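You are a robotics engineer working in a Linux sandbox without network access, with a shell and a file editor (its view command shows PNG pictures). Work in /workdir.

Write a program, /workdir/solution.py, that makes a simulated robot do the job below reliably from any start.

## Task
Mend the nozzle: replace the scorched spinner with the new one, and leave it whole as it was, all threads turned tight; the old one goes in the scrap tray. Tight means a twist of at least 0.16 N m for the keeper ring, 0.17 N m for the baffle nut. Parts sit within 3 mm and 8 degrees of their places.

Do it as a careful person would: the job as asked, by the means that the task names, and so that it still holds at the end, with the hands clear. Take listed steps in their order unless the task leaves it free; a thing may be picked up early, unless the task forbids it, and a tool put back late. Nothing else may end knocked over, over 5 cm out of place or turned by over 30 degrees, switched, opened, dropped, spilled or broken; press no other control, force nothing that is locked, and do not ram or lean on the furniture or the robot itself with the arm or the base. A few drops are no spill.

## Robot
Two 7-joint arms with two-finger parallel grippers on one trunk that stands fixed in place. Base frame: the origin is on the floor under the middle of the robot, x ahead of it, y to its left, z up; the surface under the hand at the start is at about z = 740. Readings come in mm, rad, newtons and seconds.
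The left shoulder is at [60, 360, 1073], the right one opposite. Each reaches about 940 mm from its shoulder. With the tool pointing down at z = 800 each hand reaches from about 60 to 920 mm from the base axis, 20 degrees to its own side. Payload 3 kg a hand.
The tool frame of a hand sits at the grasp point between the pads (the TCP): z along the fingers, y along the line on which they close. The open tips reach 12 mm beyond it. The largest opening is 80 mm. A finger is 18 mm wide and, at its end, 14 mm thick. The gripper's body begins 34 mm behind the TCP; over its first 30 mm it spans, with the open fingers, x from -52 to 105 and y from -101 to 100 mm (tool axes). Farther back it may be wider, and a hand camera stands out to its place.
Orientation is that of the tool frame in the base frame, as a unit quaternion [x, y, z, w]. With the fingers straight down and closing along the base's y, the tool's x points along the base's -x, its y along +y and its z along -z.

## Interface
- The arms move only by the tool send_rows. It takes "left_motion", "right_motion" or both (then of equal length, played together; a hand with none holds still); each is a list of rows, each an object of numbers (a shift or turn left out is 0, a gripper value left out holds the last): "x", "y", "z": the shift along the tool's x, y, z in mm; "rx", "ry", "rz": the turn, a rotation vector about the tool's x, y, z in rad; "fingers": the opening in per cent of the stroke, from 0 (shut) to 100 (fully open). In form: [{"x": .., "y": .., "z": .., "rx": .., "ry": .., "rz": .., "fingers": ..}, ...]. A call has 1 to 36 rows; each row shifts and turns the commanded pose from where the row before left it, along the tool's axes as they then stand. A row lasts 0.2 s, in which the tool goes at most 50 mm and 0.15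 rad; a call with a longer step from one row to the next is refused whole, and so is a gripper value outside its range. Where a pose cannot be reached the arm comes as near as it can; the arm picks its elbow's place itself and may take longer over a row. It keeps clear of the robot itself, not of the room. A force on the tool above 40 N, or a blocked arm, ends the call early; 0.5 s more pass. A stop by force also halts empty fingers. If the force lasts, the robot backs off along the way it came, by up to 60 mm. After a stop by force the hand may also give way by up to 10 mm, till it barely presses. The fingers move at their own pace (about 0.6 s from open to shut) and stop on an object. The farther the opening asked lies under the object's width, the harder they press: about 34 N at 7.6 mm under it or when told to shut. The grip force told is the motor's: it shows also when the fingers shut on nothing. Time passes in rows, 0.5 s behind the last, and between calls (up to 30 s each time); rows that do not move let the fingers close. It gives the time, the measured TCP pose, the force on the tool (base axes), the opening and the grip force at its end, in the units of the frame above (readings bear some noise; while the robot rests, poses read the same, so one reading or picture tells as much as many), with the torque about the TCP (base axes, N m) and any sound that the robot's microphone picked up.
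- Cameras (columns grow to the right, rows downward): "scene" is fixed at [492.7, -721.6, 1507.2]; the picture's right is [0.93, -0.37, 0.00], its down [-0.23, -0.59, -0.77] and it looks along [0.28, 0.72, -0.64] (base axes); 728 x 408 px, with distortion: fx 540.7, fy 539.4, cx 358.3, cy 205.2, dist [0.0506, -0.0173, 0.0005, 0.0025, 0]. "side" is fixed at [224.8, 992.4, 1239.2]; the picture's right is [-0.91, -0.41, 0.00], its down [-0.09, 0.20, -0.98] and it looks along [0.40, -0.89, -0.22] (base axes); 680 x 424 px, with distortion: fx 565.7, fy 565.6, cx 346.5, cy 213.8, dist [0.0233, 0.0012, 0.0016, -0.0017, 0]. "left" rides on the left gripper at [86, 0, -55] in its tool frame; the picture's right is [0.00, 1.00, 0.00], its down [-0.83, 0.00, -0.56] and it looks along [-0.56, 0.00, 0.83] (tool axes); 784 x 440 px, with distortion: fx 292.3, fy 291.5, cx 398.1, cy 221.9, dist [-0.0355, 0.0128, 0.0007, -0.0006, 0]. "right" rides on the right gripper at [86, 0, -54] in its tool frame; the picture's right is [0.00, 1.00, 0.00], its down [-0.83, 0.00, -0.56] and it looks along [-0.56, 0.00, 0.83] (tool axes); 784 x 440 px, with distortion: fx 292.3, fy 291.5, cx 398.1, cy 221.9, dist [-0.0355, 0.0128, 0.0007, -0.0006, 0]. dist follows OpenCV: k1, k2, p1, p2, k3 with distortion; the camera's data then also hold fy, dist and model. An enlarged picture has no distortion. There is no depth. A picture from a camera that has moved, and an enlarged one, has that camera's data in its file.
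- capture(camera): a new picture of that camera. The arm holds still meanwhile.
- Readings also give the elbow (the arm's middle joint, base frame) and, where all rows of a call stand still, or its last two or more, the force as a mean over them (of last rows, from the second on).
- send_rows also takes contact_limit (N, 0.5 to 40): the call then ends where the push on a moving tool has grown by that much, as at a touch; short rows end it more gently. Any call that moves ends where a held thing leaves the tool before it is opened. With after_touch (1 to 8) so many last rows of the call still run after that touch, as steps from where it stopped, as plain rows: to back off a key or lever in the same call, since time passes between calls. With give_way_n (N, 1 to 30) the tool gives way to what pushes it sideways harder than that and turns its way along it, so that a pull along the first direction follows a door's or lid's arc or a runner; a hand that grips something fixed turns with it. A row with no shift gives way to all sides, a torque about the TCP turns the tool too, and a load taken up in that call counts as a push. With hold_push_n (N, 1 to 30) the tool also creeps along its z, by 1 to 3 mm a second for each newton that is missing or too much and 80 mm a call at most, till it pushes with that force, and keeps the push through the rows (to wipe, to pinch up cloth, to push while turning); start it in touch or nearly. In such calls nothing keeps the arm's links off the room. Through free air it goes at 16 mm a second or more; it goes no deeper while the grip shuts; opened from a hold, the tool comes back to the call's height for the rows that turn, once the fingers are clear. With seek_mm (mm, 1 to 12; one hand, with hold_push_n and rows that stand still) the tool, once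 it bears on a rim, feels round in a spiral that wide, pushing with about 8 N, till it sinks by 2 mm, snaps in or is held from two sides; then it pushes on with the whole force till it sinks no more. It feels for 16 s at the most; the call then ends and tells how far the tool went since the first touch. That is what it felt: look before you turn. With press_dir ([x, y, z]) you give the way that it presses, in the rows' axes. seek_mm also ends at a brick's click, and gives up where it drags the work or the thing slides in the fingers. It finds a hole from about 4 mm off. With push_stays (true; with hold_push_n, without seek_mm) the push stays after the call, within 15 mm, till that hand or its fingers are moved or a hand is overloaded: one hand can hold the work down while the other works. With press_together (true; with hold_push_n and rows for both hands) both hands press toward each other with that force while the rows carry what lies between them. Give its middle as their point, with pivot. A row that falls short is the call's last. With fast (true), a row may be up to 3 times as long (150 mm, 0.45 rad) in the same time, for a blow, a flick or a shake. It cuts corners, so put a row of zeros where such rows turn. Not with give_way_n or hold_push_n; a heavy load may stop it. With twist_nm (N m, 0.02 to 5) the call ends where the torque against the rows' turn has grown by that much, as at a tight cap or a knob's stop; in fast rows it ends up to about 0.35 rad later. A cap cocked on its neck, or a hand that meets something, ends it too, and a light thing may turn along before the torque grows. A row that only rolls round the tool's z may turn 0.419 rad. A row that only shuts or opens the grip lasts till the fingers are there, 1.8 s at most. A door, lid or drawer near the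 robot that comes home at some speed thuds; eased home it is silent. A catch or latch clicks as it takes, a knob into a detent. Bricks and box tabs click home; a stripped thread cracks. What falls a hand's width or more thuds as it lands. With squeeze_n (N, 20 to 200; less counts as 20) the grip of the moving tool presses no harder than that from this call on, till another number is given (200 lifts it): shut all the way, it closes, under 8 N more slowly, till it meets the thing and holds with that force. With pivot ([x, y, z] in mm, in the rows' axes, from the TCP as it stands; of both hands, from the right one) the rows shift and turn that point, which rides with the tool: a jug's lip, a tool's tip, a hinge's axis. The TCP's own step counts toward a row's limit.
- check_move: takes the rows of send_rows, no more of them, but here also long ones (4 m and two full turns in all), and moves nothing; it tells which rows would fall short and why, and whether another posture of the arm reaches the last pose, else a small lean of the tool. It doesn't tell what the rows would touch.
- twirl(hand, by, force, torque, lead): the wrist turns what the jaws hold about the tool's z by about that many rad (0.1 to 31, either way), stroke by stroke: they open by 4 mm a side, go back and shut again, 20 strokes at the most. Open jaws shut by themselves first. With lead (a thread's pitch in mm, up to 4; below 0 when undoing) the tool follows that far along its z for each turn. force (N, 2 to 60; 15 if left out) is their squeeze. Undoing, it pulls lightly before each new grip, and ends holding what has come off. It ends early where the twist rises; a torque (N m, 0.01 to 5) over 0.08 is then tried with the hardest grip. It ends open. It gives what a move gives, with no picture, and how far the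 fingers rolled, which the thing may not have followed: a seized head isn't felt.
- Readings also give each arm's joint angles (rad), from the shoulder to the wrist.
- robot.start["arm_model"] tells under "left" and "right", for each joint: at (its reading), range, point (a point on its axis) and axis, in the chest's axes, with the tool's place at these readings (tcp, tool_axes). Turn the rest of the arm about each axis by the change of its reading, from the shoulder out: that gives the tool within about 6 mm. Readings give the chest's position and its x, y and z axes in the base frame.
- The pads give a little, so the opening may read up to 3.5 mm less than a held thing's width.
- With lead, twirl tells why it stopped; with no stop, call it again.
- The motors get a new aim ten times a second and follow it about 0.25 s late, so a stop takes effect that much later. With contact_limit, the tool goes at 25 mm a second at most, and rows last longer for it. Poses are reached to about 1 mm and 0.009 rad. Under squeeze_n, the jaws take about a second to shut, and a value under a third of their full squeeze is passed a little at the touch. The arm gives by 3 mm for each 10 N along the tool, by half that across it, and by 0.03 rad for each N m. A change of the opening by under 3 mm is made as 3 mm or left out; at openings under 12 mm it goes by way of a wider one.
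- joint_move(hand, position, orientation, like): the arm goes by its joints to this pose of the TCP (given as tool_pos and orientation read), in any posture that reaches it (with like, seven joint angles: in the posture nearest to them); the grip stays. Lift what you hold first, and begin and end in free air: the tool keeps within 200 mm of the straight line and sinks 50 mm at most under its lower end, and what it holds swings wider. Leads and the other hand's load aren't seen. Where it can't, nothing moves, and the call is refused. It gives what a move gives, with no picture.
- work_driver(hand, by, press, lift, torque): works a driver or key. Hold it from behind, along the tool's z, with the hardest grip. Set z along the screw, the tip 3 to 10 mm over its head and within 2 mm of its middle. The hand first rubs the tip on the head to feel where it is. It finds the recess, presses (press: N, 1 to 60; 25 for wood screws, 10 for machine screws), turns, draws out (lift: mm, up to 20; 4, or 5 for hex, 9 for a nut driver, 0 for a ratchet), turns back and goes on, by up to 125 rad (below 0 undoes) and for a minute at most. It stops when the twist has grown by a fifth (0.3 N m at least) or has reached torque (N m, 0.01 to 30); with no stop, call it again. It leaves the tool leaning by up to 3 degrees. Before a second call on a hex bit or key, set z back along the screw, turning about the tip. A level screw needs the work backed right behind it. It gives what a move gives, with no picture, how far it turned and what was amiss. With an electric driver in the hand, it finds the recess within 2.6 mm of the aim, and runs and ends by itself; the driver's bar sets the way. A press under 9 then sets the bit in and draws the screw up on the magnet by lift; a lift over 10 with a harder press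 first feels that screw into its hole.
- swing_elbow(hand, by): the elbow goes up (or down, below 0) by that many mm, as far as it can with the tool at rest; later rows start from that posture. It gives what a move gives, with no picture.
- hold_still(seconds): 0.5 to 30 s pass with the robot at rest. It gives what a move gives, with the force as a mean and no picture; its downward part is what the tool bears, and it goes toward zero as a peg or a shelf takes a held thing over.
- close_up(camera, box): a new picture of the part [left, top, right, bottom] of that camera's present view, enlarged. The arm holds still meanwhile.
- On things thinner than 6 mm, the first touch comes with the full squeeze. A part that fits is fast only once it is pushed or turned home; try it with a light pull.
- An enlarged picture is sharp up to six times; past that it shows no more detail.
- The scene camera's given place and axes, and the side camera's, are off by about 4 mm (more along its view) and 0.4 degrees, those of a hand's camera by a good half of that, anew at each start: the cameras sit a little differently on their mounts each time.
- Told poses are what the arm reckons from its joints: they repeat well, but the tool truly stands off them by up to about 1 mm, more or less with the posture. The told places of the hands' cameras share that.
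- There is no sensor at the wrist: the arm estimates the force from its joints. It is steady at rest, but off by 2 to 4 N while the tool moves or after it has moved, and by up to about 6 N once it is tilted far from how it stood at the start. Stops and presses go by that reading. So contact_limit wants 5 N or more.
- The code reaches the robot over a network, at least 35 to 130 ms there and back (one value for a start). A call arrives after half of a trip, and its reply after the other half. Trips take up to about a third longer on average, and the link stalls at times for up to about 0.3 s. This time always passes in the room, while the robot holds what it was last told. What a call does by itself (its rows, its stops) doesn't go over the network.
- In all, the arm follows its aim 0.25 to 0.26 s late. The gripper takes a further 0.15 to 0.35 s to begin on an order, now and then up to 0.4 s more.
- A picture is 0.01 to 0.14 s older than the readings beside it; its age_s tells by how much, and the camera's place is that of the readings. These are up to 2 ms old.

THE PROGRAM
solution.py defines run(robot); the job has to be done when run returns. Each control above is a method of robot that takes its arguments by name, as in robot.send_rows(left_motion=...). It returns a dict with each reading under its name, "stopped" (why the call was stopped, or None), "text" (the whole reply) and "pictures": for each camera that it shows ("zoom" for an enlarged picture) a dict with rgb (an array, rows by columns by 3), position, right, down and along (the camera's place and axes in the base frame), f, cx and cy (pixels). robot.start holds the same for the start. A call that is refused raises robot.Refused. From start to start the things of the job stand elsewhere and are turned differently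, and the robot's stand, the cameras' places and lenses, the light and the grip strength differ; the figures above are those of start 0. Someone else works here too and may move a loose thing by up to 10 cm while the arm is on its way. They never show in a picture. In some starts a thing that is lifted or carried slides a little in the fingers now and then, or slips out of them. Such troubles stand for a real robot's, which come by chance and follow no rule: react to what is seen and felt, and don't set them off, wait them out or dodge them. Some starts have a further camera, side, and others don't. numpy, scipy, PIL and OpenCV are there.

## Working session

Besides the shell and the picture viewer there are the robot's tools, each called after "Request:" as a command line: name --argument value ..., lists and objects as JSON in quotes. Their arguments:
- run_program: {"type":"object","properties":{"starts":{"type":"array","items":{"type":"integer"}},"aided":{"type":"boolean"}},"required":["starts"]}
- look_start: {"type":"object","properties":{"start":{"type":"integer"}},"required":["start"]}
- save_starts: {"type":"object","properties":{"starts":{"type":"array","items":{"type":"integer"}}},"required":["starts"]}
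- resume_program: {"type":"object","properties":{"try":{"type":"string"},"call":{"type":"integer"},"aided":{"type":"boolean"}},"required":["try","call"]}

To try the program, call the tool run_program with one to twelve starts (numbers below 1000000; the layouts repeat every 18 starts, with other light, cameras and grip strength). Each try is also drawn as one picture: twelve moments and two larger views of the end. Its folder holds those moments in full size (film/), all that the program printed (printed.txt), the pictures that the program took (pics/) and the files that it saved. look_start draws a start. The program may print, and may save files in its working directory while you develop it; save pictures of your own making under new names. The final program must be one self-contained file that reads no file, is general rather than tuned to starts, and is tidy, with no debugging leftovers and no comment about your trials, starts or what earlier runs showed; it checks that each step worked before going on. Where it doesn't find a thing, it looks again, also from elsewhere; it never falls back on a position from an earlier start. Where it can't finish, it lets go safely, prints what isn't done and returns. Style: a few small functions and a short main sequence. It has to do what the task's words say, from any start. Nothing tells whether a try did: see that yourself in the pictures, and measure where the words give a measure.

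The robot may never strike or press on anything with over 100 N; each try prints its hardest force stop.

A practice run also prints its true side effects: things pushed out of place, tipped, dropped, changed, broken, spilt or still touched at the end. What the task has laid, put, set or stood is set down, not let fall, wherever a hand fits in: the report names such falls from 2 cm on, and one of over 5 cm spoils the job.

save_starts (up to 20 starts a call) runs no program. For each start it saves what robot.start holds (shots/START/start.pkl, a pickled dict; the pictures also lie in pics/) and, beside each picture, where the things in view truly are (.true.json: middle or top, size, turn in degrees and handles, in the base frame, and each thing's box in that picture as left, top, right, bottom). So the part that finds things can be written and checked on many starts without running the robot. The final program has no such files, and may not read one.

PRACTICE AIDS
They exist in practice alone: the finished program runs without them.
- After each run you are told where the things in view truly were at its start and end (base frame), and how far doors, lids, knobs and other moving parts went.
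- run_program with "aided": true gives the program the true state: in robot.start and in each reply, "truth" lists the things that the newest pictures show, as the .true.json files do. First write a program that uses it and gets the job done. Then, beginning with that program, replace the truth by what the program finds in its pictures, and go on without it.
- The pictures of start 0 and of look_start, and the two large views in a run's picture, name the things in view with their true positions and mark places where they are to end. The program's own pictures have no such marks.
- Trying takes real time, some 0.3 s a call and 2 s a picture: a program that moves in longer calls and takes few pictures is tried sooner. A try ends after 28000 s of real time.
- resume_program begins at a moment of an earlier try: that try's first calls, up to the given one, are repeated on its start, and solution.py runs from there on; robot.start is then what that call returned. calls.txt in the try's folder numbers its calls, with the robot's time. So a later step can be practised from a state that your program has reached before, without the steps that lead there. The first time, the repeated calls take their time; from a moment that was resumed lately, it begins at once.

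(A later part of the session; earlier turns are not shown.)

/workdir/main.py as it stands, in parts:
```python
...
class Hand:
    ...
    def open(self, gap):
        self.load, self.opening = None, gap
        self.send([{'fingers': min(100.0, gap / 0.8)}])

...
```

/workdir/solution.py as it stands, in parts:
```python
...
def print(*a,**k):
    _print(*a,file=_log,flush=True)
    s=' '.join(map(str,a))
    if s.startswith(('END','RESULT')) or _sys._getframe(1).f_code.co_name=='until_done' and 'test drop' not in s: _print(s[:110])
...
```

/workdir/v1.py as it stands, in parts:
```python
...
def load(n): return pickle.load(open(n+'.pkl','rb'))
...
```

```bash
cd /workdir; cp main.py solution.py; sed -n '/^scrap scorched/,$p' runs/040_start220/log.txt | cut -c1-150 | sed 's/send_ //' | grep -v "alt \[" | head -42; python3 - <<'EOF'
import glob,json
for z in sorted(glob.glob('/workdir/runs/039_start220/pics/*.json')):
    n=int(z.split('/')[-1][:3])
    if 150<n<225 and 'zoom' not in z: print(z.split('/')[-1][:-5],[round(v) for v in json.load(open(z))['position']],end='; ')
EOF
echo; sed -n 140,185p runs/039_start220/calls.txt | awk '{printf "%s %s %s; ",$1,$2,substr($4,1,5)}'
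```

```text
scrap scorched spinner #142
    #143 508s right=8 [568.6, 25.5, 952.7] yaw 0.60 lean -0.00 F [-0.8, -0.5, -0.3] gap 50.3 
    #144 510s right=5 [661.7, -138.9, 952.5] yaw 0.00 lean 0.00 F [-1.2, 0.2, -1.1] gap 50.3 
  FIT14 inspect scorched spinner [ 661.25 -140.05  879.9 ] score 0.58 d_guess [ 0.35 -0.15 -9.3 ] err [ 1.25 -0.05 -0.1 ] tilt 0 yaw -20.0
 grasp scorched spinner #146
    #147 511s right=1 [661.5, -139.9, 952.2] yaw 0.00 lean -0.00 F [-1.7, 0.6, -1.3] gap 62.2 
    #148 512s right=1 conta=10 [661.1, -139.9, 949.4] yaw 0.00 lean -0.00 F [-1.3, 1.6, 0.1] gap 62.2 
    #149 515s right=14 conta=8 [661.2, -140.3, 894.7] yaw 0.00 lean -0.00 F [0.0, -0.1, 1.1] gap 62.2 
    #150 517s right=1 squee=200 [661.4, -140.4, 894.8] yaw 0.00 lean -0.00 F [-0.9, 0.2, 0.0] gap 46.2 
 lift scorched spinner #150
    #151 521s right=16 conta=30 [661.2, -140.4, 971.2] yaw 0.00 lean 0.00 F [-0.1, 0.7, -0.4] gap 46.2 
    #152 522s right=6 [651.9, 64.6, 970.6] yaw 0.62 lean -0.00 F [-1.1, -1.3, -0.5] gap 46.2 
 choose scorched spinner #153
  plan (array([725.31, 116.49, 762.12]), np.float64(3.4499999999999975), 0.1)
    #155 528s right=22 [720.8, 114.8, 971.5] yaw -2.84 lean 0.10 F [1.0, 0.7, 0.3] gap 46.2 
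    #156 536s right=36 conta=10 [721.8, 114.7, 797.9] yaw -2.84 lean 0.10 F [0.8, 0.1, -1.0] gap 46.2 
    #157 537s right=4 conta=10 [724.1, 115.1, 779.6] yaw -2.84 lean 0.10 F [0.0, -0.1, -0.8] gap 46.2 
    #158 540s right=14 conta=6 [723.6, 115.6, 759.7] yaw -2.83 lean 0.10 F [-0.4, -0.6, -1.0] gap 46.2 >> stopped in row 13 (right hand): touch
    #159 542s right=1 [724.0, 115.5, 760.5] yaw -2.83 lean 0.10 F [-1.1, 0.4, -2.3] gap 59.2 
    #160 543s right=3 [721.4, 114.3, 789.9] yaw -2.83 lean 0.10 F [1.4, -0.3, -1.1] gap 59.2 
scrap scorched spinner #160
 choose scorched spinner #160
      check: right hand would fall short: row 7, 8, 9, 10 (row 7: the arm is stretched; short by 3.0 mm and 0.279 rad; another posture of the a
      check: right hand would fall short: row 7, 8, 9, 10, 11 (row 7: the arm is stretched; short by 2.0 mm and 0.244 rad; another posture of t
      check: right hand would fall short: row 7, 8, 9, 10, 11 (row 7: the arm is stretched; short by 2.0 mm and 0.192 rad; another posture of t
      check: right hand would fall short: row 7, 8, 9, 10, 11 (row 7: the arm is stretched; short by 3.0 mm and 0.279 rad; another posture of t
      check: right hand would fall short: row 7, 8, 9, 10, 11, 12 (row 7: the arm is stretched; short by 2.0 mm and 0.192 rad; another posture 
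  plan (array([724.11, 115.76, 759.47]), np.float64(3.4499999999999975), 0.1)
 choose scorched spinner #166
      check: right hand would fall short: row 7, 8, 9, 10 (row 7: the arm is stretched; short by 3.0 mm and 0.279 rad; another posture of the a
      check: right hand would fall short: row 7, 8, 9, 10, 11 (row 7: the arm is stretched; short by 2.0 mm and 0.244 rad; another posture of t
      check: right hand would fall short: row 7, 8, 9, 10, 11 (row 7: the arm is stretched; short by 2.0 mm and 0.192 rad; another posture of t
      check: right hand would fall short: row 7, 8, 9, 10, 11 (row 7: the arm is stretched; short by 3.0 mm and 0.279 rad; another posture of t
      check: right hand would fall short: row 7, 8, 9, 10, 11, 12 (row 7: the arm is stretched; short by 2.0 mm and 0.192 rad; another posture 
  plan (array([724.11, 115.76, 759.47]), np.float64(3.4499999999999975), 0.1)
    #173 546s right=2 [719.7, 113.9, 814.3] yaw -2.83 lean 0.10 F [-0.7, -0.3, -1.9] gap 59.2 
  FIT15 inspect scorched spinner [725.48 117.21 745.  ] score 0.96 d_guess [0.75 1.25 0.  ] err [1.48 1.21 1.  ] tilt 0 yaw 178.0
 empty_hands #175
    #176 546s right=1 [719.5, 114.0, 814.8] yaw -2.83 lean 0.10 F [-0.6, -0.6, -0.7] gap 59.2 
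    #177 549s right=8 [719.1, 113.9, 953.3] yaw -2.83 lean 0.10 F [-0.6, -0.4, -0.8] gap 59.2 
    #178 554s right=26 [396.5, -468.8, 1087.8] yaw -0.01 lean -0.00 F [-0.2, 0.9, -1.3] gap 59.2 
    #179 555s right=1 [398.3, -469.2, 1089.9] yaw -0.00 lean -0.00 F [1.0, 0.2, -0.5] gap 59.2 
164_right [537, -360, 872]; 168_right [576, -140, 1006]; 176_right [582, 14, 1026]; 197_right [438, -352, 866]; 206_right [587, 15, 1024]; 
140 505.4 send_; 141 507.8 send_; 142 507.8 captu; 143 507.9 close; 144 509.9 send_; 145 510.7 send_; 146 514.1 send_; 147 515.9 send_; 148 519.6 send_; 149 521.5 send_; 150 521.6 captu; 151 522.2 check; 152 527.2 send_; 153 535.0 send_; 154 536.4 send_; 155 539.8 send_; 156 540.3 check; 157 543.0 send_; 158 548.8 send_; 159 556.6 send_; 160 558.0 send_; 161 560.5 send_; 162 561.7 send_; 163 563.1 send_; 164 563.9 send_; 165 566.2 send_; 166 566.8 check; 167 567.3 check; 168 573.7 send_; 169 573.7 captu; 170 573.8 close; 171 574.5 check; 172 575.8 send_; 173 579.1 send_; 174 580.8 send_; 175 582.0 send_; 176 584.8 send_; 177 587.5 send_; 178 587.6 captu; 179 588.1 check; 180 593.2 send_; 181 601.0 send_; 182 602.2 send_; 183 604.9 send_; 184 606.1 send_; 185 607.2 send_; 
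```

```bash
cd /workdir && cmp solution.py final_035.py && cmp solution.py main.py && echo same && wc -l solution.py && grep -n -i -E "truth|open\(|pickle|imwrite|\.save|debug|start [0-9]" solution.py | head -20
```

```text
same
1041 solution.py
385:    def open(self, gap):
594:            hand.open(80)
753:    hand.open(0)
759:        hand.open(nut.width + 20)
764:        hand.open(nut.width + 20)
778:    hand.open(width + 15)
802:            hand.open(part.width + 12)
808:                hand.open(part.width + 12)
823:            hand.open(part.width + 12)
855:    hand.open(load.width + 12)
889:    hand.open(hand.gap + 12)
913:    hand.open(80)
920:            hand.open(hand.load.width + 12)
924:            hand.open(hand.opening)
```

```bash
cd /workdir && sed -n 1,520p solution.py
```

```text
"""Mend the fog nozzle: swap its scorched spinner for the new one and rebuild the head.

Every step first looks at its part, then does the next thing that is missing, and is
repeated until a look shows that it is done.

Lengths are in mm and angles in rad. The place of a part is the point under its middle, and
its axis is the way its top points. Parts are found by laying their outlines over the edges
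in the pictures of the hand cameras.
"""
from contextlib import suppress
from dataclasses import dataclass, field, replace
from itertools import zip_longest
from operator import itemgetter

import cv2
import numpy as np
from scipy.spatial.transform import Rotation

FIRST = itemgetter(0)
UP = np.array([0.0, 0.0, 1.0])
TABLE = 740.0        # height of the bench, until it has been felt
HEAD_TOP = 185.0     # top of the baffle nut over the bench
WALL = 9.0           # of the bumper, at its lip
TIP = 12.0           # reach of the fingertips beyond the TCP
REACH = 835.0        # level distance from the shoulder at which a hand still works
TWISTS = (0.35, 0.35, 0.35, 0.28, 0.28, 0.22, 0.22)    # N m; the lower ones serve where the pads slip first
SEEN = 0.55          # edge score from which a part counts as seen
SURE = 0.15          # margin of a sighting from which the search for a better one ends
UNSEEN = 0.0, None, UP
LOOKOUTS = ((560, -130), (520, 90), (600, -380), (700, -150), (400, -130))
LEANS = (-0.45, -0.35, -0.2, 0.0, 0.1, 0.2, 0.35, 0.5, 0.7, 0.95)    # of the hand, near the bench
ALL, NEAR, FAR = (-180, 180), (-75, 75), (80, 280)    # arcs in degrees; 0 faces the camera

# The hand as boxes in the tool frame: body, its upper half, side box, camera, wrist.
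HAND_BOXES = [((-22, -102, -70), (22, 102, -32)), ((-32, -102, -150), (32, 102, -70)),
              ((-53, -18, -100), (0, 18, -40)), ((0, -18, -100), (112, 18, -45)),
              ((-46, -46, -260), (46, 46, -100))]
FOREARM_BOX = ((-45, -60, -57), (250, 90, 57))    # from the wrist, x toward the elbow
# The nozzle as balls (x along its handle, y, height, radius): body and stem, handle, bail, foot.
NOZZLE_BALLS = np.array([(0, 0, h, 30) for h in range(10, 140, 15)] + [(0, 0, 155, 16), (0, 0, 176, 8)]
                        + [(x, 0, 64 - x / 6, 18) for x in range(30, 86, 9)]
                        + [(x, y, 50, 9) for x in range(-54, 1, 9) for y in (-32, 32)]
                        + [(-54, y, 48, 8) for y in range(-24, 25, 12)]
                        + [(x, y, 0, 12) for x in (-30, 0, 30) for y in (-40, 40)], float)
TRAY_BALLS = np.array([(x, y, 24, 6) for x in range(-60, 61, 10) for y in (-50, 50)]
                      + [(x, y, 24, 6) for x in (-65, 65) for y in range(-50, 51, 10)], float)


class Mishap(Exception):
    """A step went wrong, but may be tried again."""


@dataclass(eq=False)
class Part:
    name: str
    width: float
    height: float
    seat: float             # its underside over the bench when it is home on the nozzle
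    grip: float             # the TCP over its underside when it is held
    top: tuple              # the circles that show from above: (radius, height, arc)
    under: tuple = None     # those that show when it is upside down, if they differ
    pitch: float = 0.0      # of its thread
    thread: float = 0.0     # how far over the seat its thread begins
    at: np.ndarray = None   # where it was last seen or put
    axis: np.ndarray = field(default_factory=UP.copy)
    fast: bool = False      # tightened or snapped home
    tried: list = field(default_factory=list)    # (yaw, lean) of the grips that missed it

    def middle(self, axis):
        """From its place to its middle."""
        return (abs(axis[2]) * self.height + np.hypot(*axis[:2]) * self.width) / 2 * UP

    def edges(self, places, axis, eye):
        """Points along each edge that the eye would see, for each of the places."""
        middles, circles = places + self.middle(axis), self.top
        sight = eye - middles.mean(0)
        if sight @ axis < 0:
            axis, circles = -axis, self.under or self.top
        if sight @ axis < 0.2 * np.linalg.norm(sight):
            circles = [circle for circle in circles if circle[0] > self.width / 2 - 2]
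        side = np.cross(axis, eye - middles)[:, None]
        side /= np.linalg.norm(side, axis=-1, keepdims=True)
        bases, front = (middles - self.height / 2 * axis)[:, None], np.cross(side, axis)
        for radius, height, (first, last) in circles:
            angle = np.radians(np.arange(first + 5, last, 10))[:, None]
            yield bases + height * axis + radius * (np.cos(angle) * front + np.sin(angle) * side)
        if abs(axis[2]) < 0.5:
            for flank in (side, -side):
                along = np.arange(1, self.height, 2)[:, None] * axis
                yield bases + (self.width / 2 - 0.7) * flank + along


@dataclass
class Load:
    """A part in the fingers: its width there, and its middle and axis in the tool frame."""
    part: Part
    width: float
    middle: np.ndarray
    axis: np.ndarray


def make_parts():
    teeth = ((14.1, 9, ALL), (23.5, 8.9, NEAR), (23.5, 0.5, NEAR))
    back = ((14.1, 15, ALL), (23.3, 16, ALL), (23.3, 16, FAR), (23.5, 7.5, NEAR))
    return (Part('rubber bumper', 59, 54, 116, 41,
                 ((28.7, 53.9, ALL), (20.6, 52.2, ALL), (22.6, 54, FAR), (28.7, 0.3, NEAR)),
                 ((28.4, 53.9, ALL), (24.6, 52.6, ALL), (25.1, 54, NEAR), (28.7, 0.3, NEAR))),
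            Part('baffle nut', 25, 12, 173, 15,
                 ((3.4, 12, ALL), (12, 11.7, FAR), (12.1, 0.3, NEAR)),
                 ((3.3, 11.2, ALL), (12, 11.7, FAR), (12.1, 0.3, NEAR)), pitch=1.0, thread=6.1),
            Part('baffle disc', 35, 8, 165, 14,
                 ((17, 8, FAR), (17.5, 7.6, NEAR), (4.6, 8, ALL), (17.5, 0.6, NEAR))),
            Part('keeper ring', 38, 15, 149.3, 21,
                 ((14.1, 15, ALL), (14.1, 15, ALL), (18.7, 14.9, ALL), (18.7, 0.3, NEAR)),
                 ((14.1, 14, ALL), (15.1, 15, ALL), (18.7, 14.9, ALL), (18.7, 0.3, NEAR)),
                 pitch=1.5, thread=5.2),
            Part('scorched spinner', 47, 16, 140, 14.5, teeth, back),
            Part('new spinner', 47, 16, 140, 14.5, teeth, back))


# ---------------------------------------------------------------- pictures

def level(a, b):
    """Distance between places as seen from above."""
    return np.linalg.norm((np.asarray(a) - b)[..., :2], axis=-1)


def heading(turn):
    return np.array([np.cos(turn), np.sin(turn), 0.0])


def bearing(vector):
    return np.arctan2(vector[1], vector[0])


def grid(centre, reach, step):
    """A block of points round the centre, out to `reach` (x, y, z)."""
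    axes = [np.arange(-int(r / step), int(r / step) + 1) * step for r in reach]
    return centre + np.stack(np.meshgrid(*axes, indexing='ij'), -1)


class View:
    """One picture, with the camera that took it."""

    def __init__(self, picture, shift):
        self.camera = picture
        self.eye = np.asarray(picture['position']) + shift
        self.light = np.log(picture['rgb'].astype(np.float32) + 15)
        self.fields = {}

    def project(self, points):
        camera, ray = self.camera, points - self.eye
        depth = np.maximum(ray @ camera['along'], 1.0)
        x, y = ray @ camera['right'] / depth, ray @ camera['down'] / depth
        if 'dist' in camera:
            k1, k2, p1, p2, _ = camera['dist']
            r2 = x * x + y * y
            gain = 1 + k1 * r2 + k2 * r2 * r2
            x, y = (x * gain + 2 * p1 * x * y + p2 * (r2 + 2 * x * x),
                    y * gain + 2 * p2 * x * y + p1 * (r2 + 2 * y * y))
        return np.stack([camera['cx'] + camera['f'] * x,
                         camera['cy'] + camera.get('fy', camera['f']) * y], -1).astype(np.float32)

    def colours(self, points):
        """Log red, green and blue at a table of points; 0 outside the picture."""
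        return cv2.remap(self.light, self.project(points), None, cv2.INTER_LINEAR)

    def edge_field(self, blur):
        """Direction (as a doubled angle) and local prominence of the edges."""
        light = cv2.GaussianBlur(self.light, (0, 0), blur)
        gx, gy = cv2.Sobel(light, -1, 1, 0) / 8, cv2.Sobel(light, -1, 0, 1) / 8
        size = np.sqrt((gx * gx + gy * gy).sum(2)) + 1e-6
        way = np.dstack([(gx * gx - gy * gy).sum(2), (2 * gx * gy).sum(2)])
        usual = cv2.GaussianBlur(size, (0, 0), 1 + 4 * blur) + 0.006 / blur
        return way / (size * (size / 2 + usual))[..., None]

    def match(self, part, axis, places, slack):
        """How well the part, give or take `slack`, lies on edges at each of the places."""
        blur = slack * self.camera['f'] / np.linalg.norm(self.eye - places.mean(0)) / 2
        blur = round(max(0.8, blur), 1)
        if blur not in self.fields:
            self.fields[blur] = self.edge_field(blur)
        votes = []
        for points in part.edges(places, axis, self.eye):
            pixels = self.project(points)
            tx, ty = np.moveaxis(np.gradient(pixels, axis=1), -1, 0)
            a, b = np.moveaxis(cv2.remap(self.fields[blur], pixels, None, cv2.INTER_LINEAR), -1, 0)
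            votes.append((a * (ty * ty - tx * tx) - 2 * b * tx * ty) / (tx * tx + ty * ty + 1e-9))
        return np.hstack(votes).mean(1)


def peak(views, part, axis, places, slack):
    """The best score at any of the places, and that place."""
    scores = np.mean([view.match(part, axis, places, slack) for view in views], 0)
    return scores.max(), places[scores.argmax()]


def fit(views, part, guess, reach, axis=UP):
    """The score and the place where the part fits best, within `reach` (x, y, z) of the guess."""
    best, near = np.asarray(guess), reach
    for step in (1.0, 0.4, 0.15):
        places = grid(best, near, step).reshape(-1, 3)
        places = places[(np.abs(places - guess) <= np.add(reach, 0.01)).all(1)]
        score, best = peak(views, part, axis, places, step)
        near = np.minimum(reach, 2.5 * step)
    return score, best


def fit_tilted(views, part, trials, reach):
    """Score, place and axis of the part, from the best of the trials (axis, places)."""
    poses = [(*peak(views, part, axis, places.reshape(-1, 3), 1.5), axis) for axis, places in trials]
    likely = sorted(poses, key=FIRST)[-40:]
    return max(((*fit(views, part, guess, reach, axis), axis) for _, guess, axis in likely), key=FIRST)


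def bench_map(height):
    """Points 2 mm apart over all of the bench that the hands reach."""
    return grid(np.array([620, -100, height]), (330, 520, 0), 2.0)[:, :, 0]


def tint(view, table, points):
    """The colours at the points, less the bench's own colour; nan outside the picture."""
    everywhere = view.colours(bench_map(table)[::4, ::4])
    colours = view.colours(points)
    colours[colours[..., 0] < 2.5] = np.nan
    return colours - np.median(everywhere[everywhere[..., 0] > 2.5], axis=0)


def is_bare(tints):
    return (np.abs(tints[..., 0] - tints[..., 2]) < 0.22) & (np.abs(tints[..., 1]) < 0.5)


def summits(places, scores, apart):
    """Up to three places, well apart, where the scores are highest."""
    for _ in range(3):
        if scores.max() > 0.3:
            best = places[scores.argmax()]
            yield best
            scores = np.where(level(places, best) < apart, 0, scores)


def likely_places(view, table, part, height):
    """Places in a wide picture that may hold the part upright."""
    places = bench_map(height)
    tints = tint(view, table, places + part.middle(UP))
    covered = np.float32(~is_bare(tints) & ~np.isnan(tints[..., 0]))
    trials = places[cv2.blur(covered, (int(part.width / 2),) * 2) > 0.3][:32000]
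    return summits(trials, view.match(part, UP, trials, 2.0), 20) if len(trials) else []


def changed_places(view, before, table, part, known):
    """Places where something has come to lie since the picture before, but for the known balls."""
    places = bench_map(table)
    points = places + part.middle(UP)
    tints = tint(view, table, points)
    fresh = ~is_bare(tints) & (np.abs(tints - tint(before, table, points)).max(-1) > 0.25)
    sight = (points - view.eye) / np.linalg.norm(points - view.eye, axis=-1, keepdims=True)
    for middle, radius in known:
        fresh &= np.linalg.norm(np.cross(sight, middle - view.eye), axis=-1) > radius
    density = cv2.GaussianBlur(np.float32(fresh), (0, 0), part.width / 6)
    return summits(places.reshape(-1, 3), density.ravel(), part.width)


def is_scorched(view, table, spinner, place, axis):
    """The two spinners have one shape, but the scorched one is dark brown."""
    ring = replace(spinner, top=((22, 7, ALL),), under=((22, 12, ALL),))
    red, green, blue = np.median(tint(view, table, next(ring.edges(place[None], axis, view.eye)))[0], 0)
    return red - blue - green > 1.0


def tray_outline(view, table):
    """Middle and turn of the yellow tray, and how much of it shows (1 for all)."""
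    points = bench_map(table + 17)
    red, green, blue = np.moveaxis(tint(view, table, points), -1, 0)
    yellow = np.uint8((green - blue > 0.55) & (red - green < 0.75 * (green - blue)))
    yellow = cv2.morphologyEx(yellow, cv2.MORPH_OPEN, np.ones((3, 3)))
    outlines = cv2.findContours(yellow, cv2.RETR_EXTERNAL, cv2.CHAIN_APPROX_NONE)[0]
    if not outlines:
        return None, 0.0, 0.0
    columns, rows = max(outlines, key=cv2.contourArea)[:, 0].T
    middle, (a, b), turn = cv2.minAreaRect(np.float32(points[rows, columns, :2]))
    shown = min(max(a, b) / 130, min(a, b) / 100)
    return np.array([*middle, table + 4]), np.radians(turn if a > b else turn + 90), shown


def handle_direction(views, foot):
    """The turn at which a dark bar stands out from the nozzle's body."""
    bar = np.array([[(x, y, 64) for x in range(44, 90, 4)] for y in (0, -6, 6, -26, 26)], float)
    turns = np.radians(np.arange(0, 360, 2))
    contrast = []
    for turn in turns:
        points = foot + Rotation.from_euler('z', turn).apply(bar.reshape(-1, 3)).reshape(bar.shape)
        shades = [view.colours(points)[..., 2] for view in views]
        contrast.append(sum(np.maximum(s[3:].min(0) - s[:3].max(0), 0).mean() for s in shades))
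    return turns[np.argmax(contrast)]


# ---------------------------------------------------------------- hands

def attitude(yaw, lean=0.0):
    """Tool axes: pointing down, turned by `yaw`, then leant about the closing line."""
    return Rotation.from_euler('ZY', [yaw, np.pi + lean]).as_matrix()


def rotation_between(a, b):
    return Rotation.from_matrix(a.T @ b).as_rotvec()


class Hand:
    """One arm. Rows start from the commanded pose, so that is tracked beside the measured one."""

    def __init__(self, robot, side):
        self.robot, self.side = robot, side
        self.sign = 1 if side == 'left' else -1
        self.shoulder = np.array([60.0, 360 * self.sign, 1073])
        self.middle_yaw = -1.2 * self.sign
        self.camera_shift = np.zeros(3)
        self.load = None
        self.read(robot.start, resync=True)
        self.opening = self.gap    # the last one asked for

    def read(self, reply, resync=False):
        self.position = np.array(reply[self.side + '_tool_pos'], float)
        self.axes = Rotation.from_quat(reply[self.side + '_orientation']).as_matrix()
        self.gap = reply[self.side + '_finger_gap']
        self.text, self.stopped = reply['text'], reply['stopped']
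        if resync or self.stopped or 'out of reach' in self.text:
            self.aim, self.aim_axes = self.position, self.axes

    def yaw(self):
        turn = np.arctan2(-self.aim_axes[0, 1], self.aim_axes[1, 1]) - self.middle_yaw
        return self.middle_yaw + (turn + np.pi) % (2 * np.pi) - np.pi

    def lean(self):
        return np.arcsin(self.aim_axes[2, 0])

    def rows(self, stops, step, turn=0.14):
        """Rows that lead through the stops (place, yaw, lean), each with the pose it ends in."""
        place, axes, yaw, lean = self.aim, self.aim_axes, self.yaw(), self.lean()
        for goal, goal_yaw, goal_lean in stops:
            swing = abs(goal_yaw - yaw) + abs(goal_lean - lean) + 0.03
            count = int(max(np.linalg.norm(goal - place) / step, swing / turn)) + 1
            for line in np.linspace([*place, yaw, lean], [*goal, goal_yaw, goal_lean], count + 1)[1:]:
                after = attitude(*line[3:])
                values = [*(line[:3] - place) @ axes, *rotation_between(axes, after)]
                place, axes, (yaw, lean) = line[:3], after, line[3:]
                yield dict(zip(('x', 'y', 'z', 'rx', 'ry', 'rz'), map(float, values))), place, axes

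    def send(self, rows, resync=False, **options):
        self.read(self.robot.send_rows(**{self.side + '_motion': rows}, **options), resync)
        if self.load and ('left the tool' in self.text or self.gap < 2):
            self.load.part.at, self.load = None, None
            raise Mishap('it slipped out of the fingers')
        if 'out of reach' in self.text:
            raise Mishap('the arm does not reach there')

    def follow(self, stops, step=40, **options):
        """Move straight from stop to stop; True if something stopped the hand on the way."""
        path = list(self.rows(stops, step))
        for i in range(0, len(path), 36):
            _, self.aim, self.aim_axes = path[i:i + 36][-1]
            self.send([row for row, _, _ in path[i:i + 36]], **options)
            if self.stopped:
                return True
        self.aim = self.aim + (self.position - self.aim) / 2
        drift = rotation_between(self.aim_axes, self.axes)
        self.aim_axes = self.aim_axes @ Rotation.from_rotvec(drift / 2).as_matrix()
        return False

    def feel(self, place, **options):
        return self.follow([(place, self.yaw(), self.lean())], **options)

    def go(self, stops, **options):
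        if self.follow(stops, **options):
            raise Mishap('the hand met something')

    def move(self, place, yaw=None, lean=None, **options):
        yaw, lean = self.yaw() if yaw is None else yaw, self.lean() if lean is None else lean
        self.go([(place, yaw, lean)], **options)

    def reaches(self, stops):
        rows = [row for row, _, _ in self.rows(stops, 60, 0.3)]
        return 'fall short' not in self.robot.check_move(**{self.side + '_motion': rows})['text']

    def open(self, gap):
        self.load, self.opening = None, gap
        self.send([{'fingers': min(100.0, gap / 0.8)}])

    def close(self, width, give=3.5):
        self.send([{'fingers': 0.0}], squeeze_n=200)
        if not width - give < self.gap < width + 2:
            raise Mishap(f'the fingers closed to {self.gap} mm, not on the part')

    def twirl(self, **options):
        """Returns how far the fingers rolled."""
        reply = self.robot.twirl(hand=self.side, force=30, **options)
        self.read(reply, resync=True)
        return reply.get('fingers rolled', 0.0)

    def look(self):
        picture = self.robot.capture(camera=self.side)['pictures'][self.side]
        return View(picture, self.axes @ self.camera_shift)

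    def close_up(self, wide, part, place, margin):
        """An enlarged picture of the part and the margin round it."""
        corners = grid(0, (1, 1, 1), 1.0).reshape(-1, 3)
        pixels = wide.project(place + part.middle(UP) + corners * (part.width / 2 + np.array(margin)))
        size = np.array(wide.light.shape[1::-1])
        half = np.clip(np.ptp(pixels, axis=0) / size, 1 / 6, 1).max() * size / 2
        middle = np.clip((pixels.min(0) + pixels.max(0)) / 2, half, size - half)
        box = [int(v) for v in (*(middle - half), *(middle + half))]
        picture = self.robot.close_up(camera=self.side, box=box)['pictures']['zoom']
        return View(picture, self.axes @ self.camera_shift)


def room_round(boxes, origins, axes, balls):
    """The least room between the balls and the boxes, set at each of the origins."""
    low, high = np.array(boxes, float).transpose(1, 0, 2)[:, :, None, None]
    centres = (balls[:, :3] - origins[:, None]) @ axes
    outside = np.maximum(0, np.maximum(low - centres, centres - high))
    return (np.linalg.norm(outside, axis=-1) - balls[:, 3]).min()


def clearance(hand, path, axes, gap, balls, table):
    """The least room round hand and forearm while the TCP is at the points of the path."""
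    fingers = [((-9, -gap / 2 - 15, -34), (9, gap / 2 + 15, TIP)),
               ((-9, -gap / 2 - 26, -34), (9, gap / 2 + 26, -14))]
    flange = path - 207 * axes[:, 2]
    arm = Rotation.from_euler('ZY', [bearing(hand.shoulder - flange[0]), -0.3]).as_matrix()
    inward = arm[:, 0] - (arm[:, 0] @ axes[:, 2]) * axes[:, 2]
    return min(room_round(HAND_BOXES + fingers, path, axes, balls),
               room_round([FOREARM_BOX], flange + 88 * inward / np.linalg.norm(inward), arm, balls),
               path[:, 2].min() + (np.array(HAND_BOXES) * axes[2]).min(1).sum(1).min() - table)


# ---------------------------------------------------------------- the bench

class Bench:
    """The hands, and what is known of the things before them."""

    def __init__(self, robot):
        self.robot = robot
        self.left, self.right = Hand(robot, 'left'), Hand(robot, 'right')
        self.parts = make_parts()
        self.bumper, self.nut, self.disc, self.keeper, self.old, self.new = self.parts
        self.table = TABLE
        self.foot = None        # where the nozzle's axis meets the bench
        self.handle = 0.0       # turn of the nozzle's handle
        self.tray = None        # middle of its floor, and its turn
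        self.bare = False       # which points of the bench map were seen to be bare
        self.leaflet = np.zeros((0, 4))    # as balls
        self.before = []        # the pictures from the lookouts before anything was moved

    def other(self, hand):
        return self.left if hand is self.right else self.right

    def on_nozzle(self, part):
        return part.at[2] > self.table + 100

    def cocked(self, part):
        return self.on_nozzle(part) and part.axis[2] < 1

    def seat(self, part):
        return self.foot + part.seat * UP

    def obstacles(self, but):
        """Balls (x, y, z, radius) that cover all that is known to stand there, but for one part."""
        def placed(balls, origin, turn):
            return np.c_[origin + Rotation.from_euler('z', turn).apply(balls[:, :3]), balls[:, 3]]
        balls = [placed(NOZZLE_BALLS, self.foot, self.handle), self.leaflet]
        if self.tray:
            balls.append(placed(TRAY_BALLS, self.tray[0] - 4 * UP, self.tray[1]))
        for part in self.parts:
            if part is not but and part.at is not None:
                top = part.at + 2 * part.middle(part.axis)
                balls.append([[*(top - part.width / 3 * UP), part.width / 2 + 2]])
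        return np.vstack(balls)


def clear_height(bench, hand):
    """The height of the TCP at which fingers and load pass over the nozzle."""
    hanging = hand.load.middle[2] + hand.load.part.width / 2 if hand.load else 0
    return bench.table + HEAD_TOP + 15 + max(TIP, hanging)


def way_up(bench, hand, place, yaw, lean):
    """Stops from a pose out along the tool, then straight up till the hand is over everything."""
    corner = place - attitude(yaw, lean)[:, 2] * max(0, bench.table + 75 - place[2]) / np.cos(lean)
    top = corner + max(0, clear_height(bench, hand) - corner[2]) * UP
    return [(place, yaw, lean), (corner, yaw, lean), (top, yaw, lean)]


def rise_clear(bench, hand):
    if hand.aim[2] < clear_height(bench, hand) - 2:
        hand.go(way_up(bench, hand, hand.aim, hand.yaw(), hand.lean())[1:], step=20)


def travel(bench, hand, place, yaw, lean=0.0):
    """Bring the hand to a pose: over everything, and warily where it may meet something."""
    stops = [(place, yaw, lean)]
    aside = np.linalg.norm(((place - hand.aim) @ hand.aim_axes)[:2])
    if aside > 8 or abs(yaw - hand.yaw()) + abs(lean - hand.lean()) > 0.1:
        *stops, top = way_up(bench, hand, place, yaw, lean)
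        rise_clear(bench, hand)
        hand.move(*top)
    if place[2] < min(hand.aim[2], clear_height(bench, hand)) - 1:
        hand.go(stops[::-1], step=5, contact_limit=10)
    elif np.linalg.norm(place - hand.aim) > 2:
        hand.go(stops[:1], step=20)


def rest(bench, hand):
    place = np.array([400, 470 * hand.sign, bench.table + 350])
    if np.linalg.norm(hand.aim - place) > 20:
        travel(bench, hand, place, 0.0)


def use(bench, hand):
    """Clear the bench for one hand."""
    rest(bench, bench.other(hand))
```

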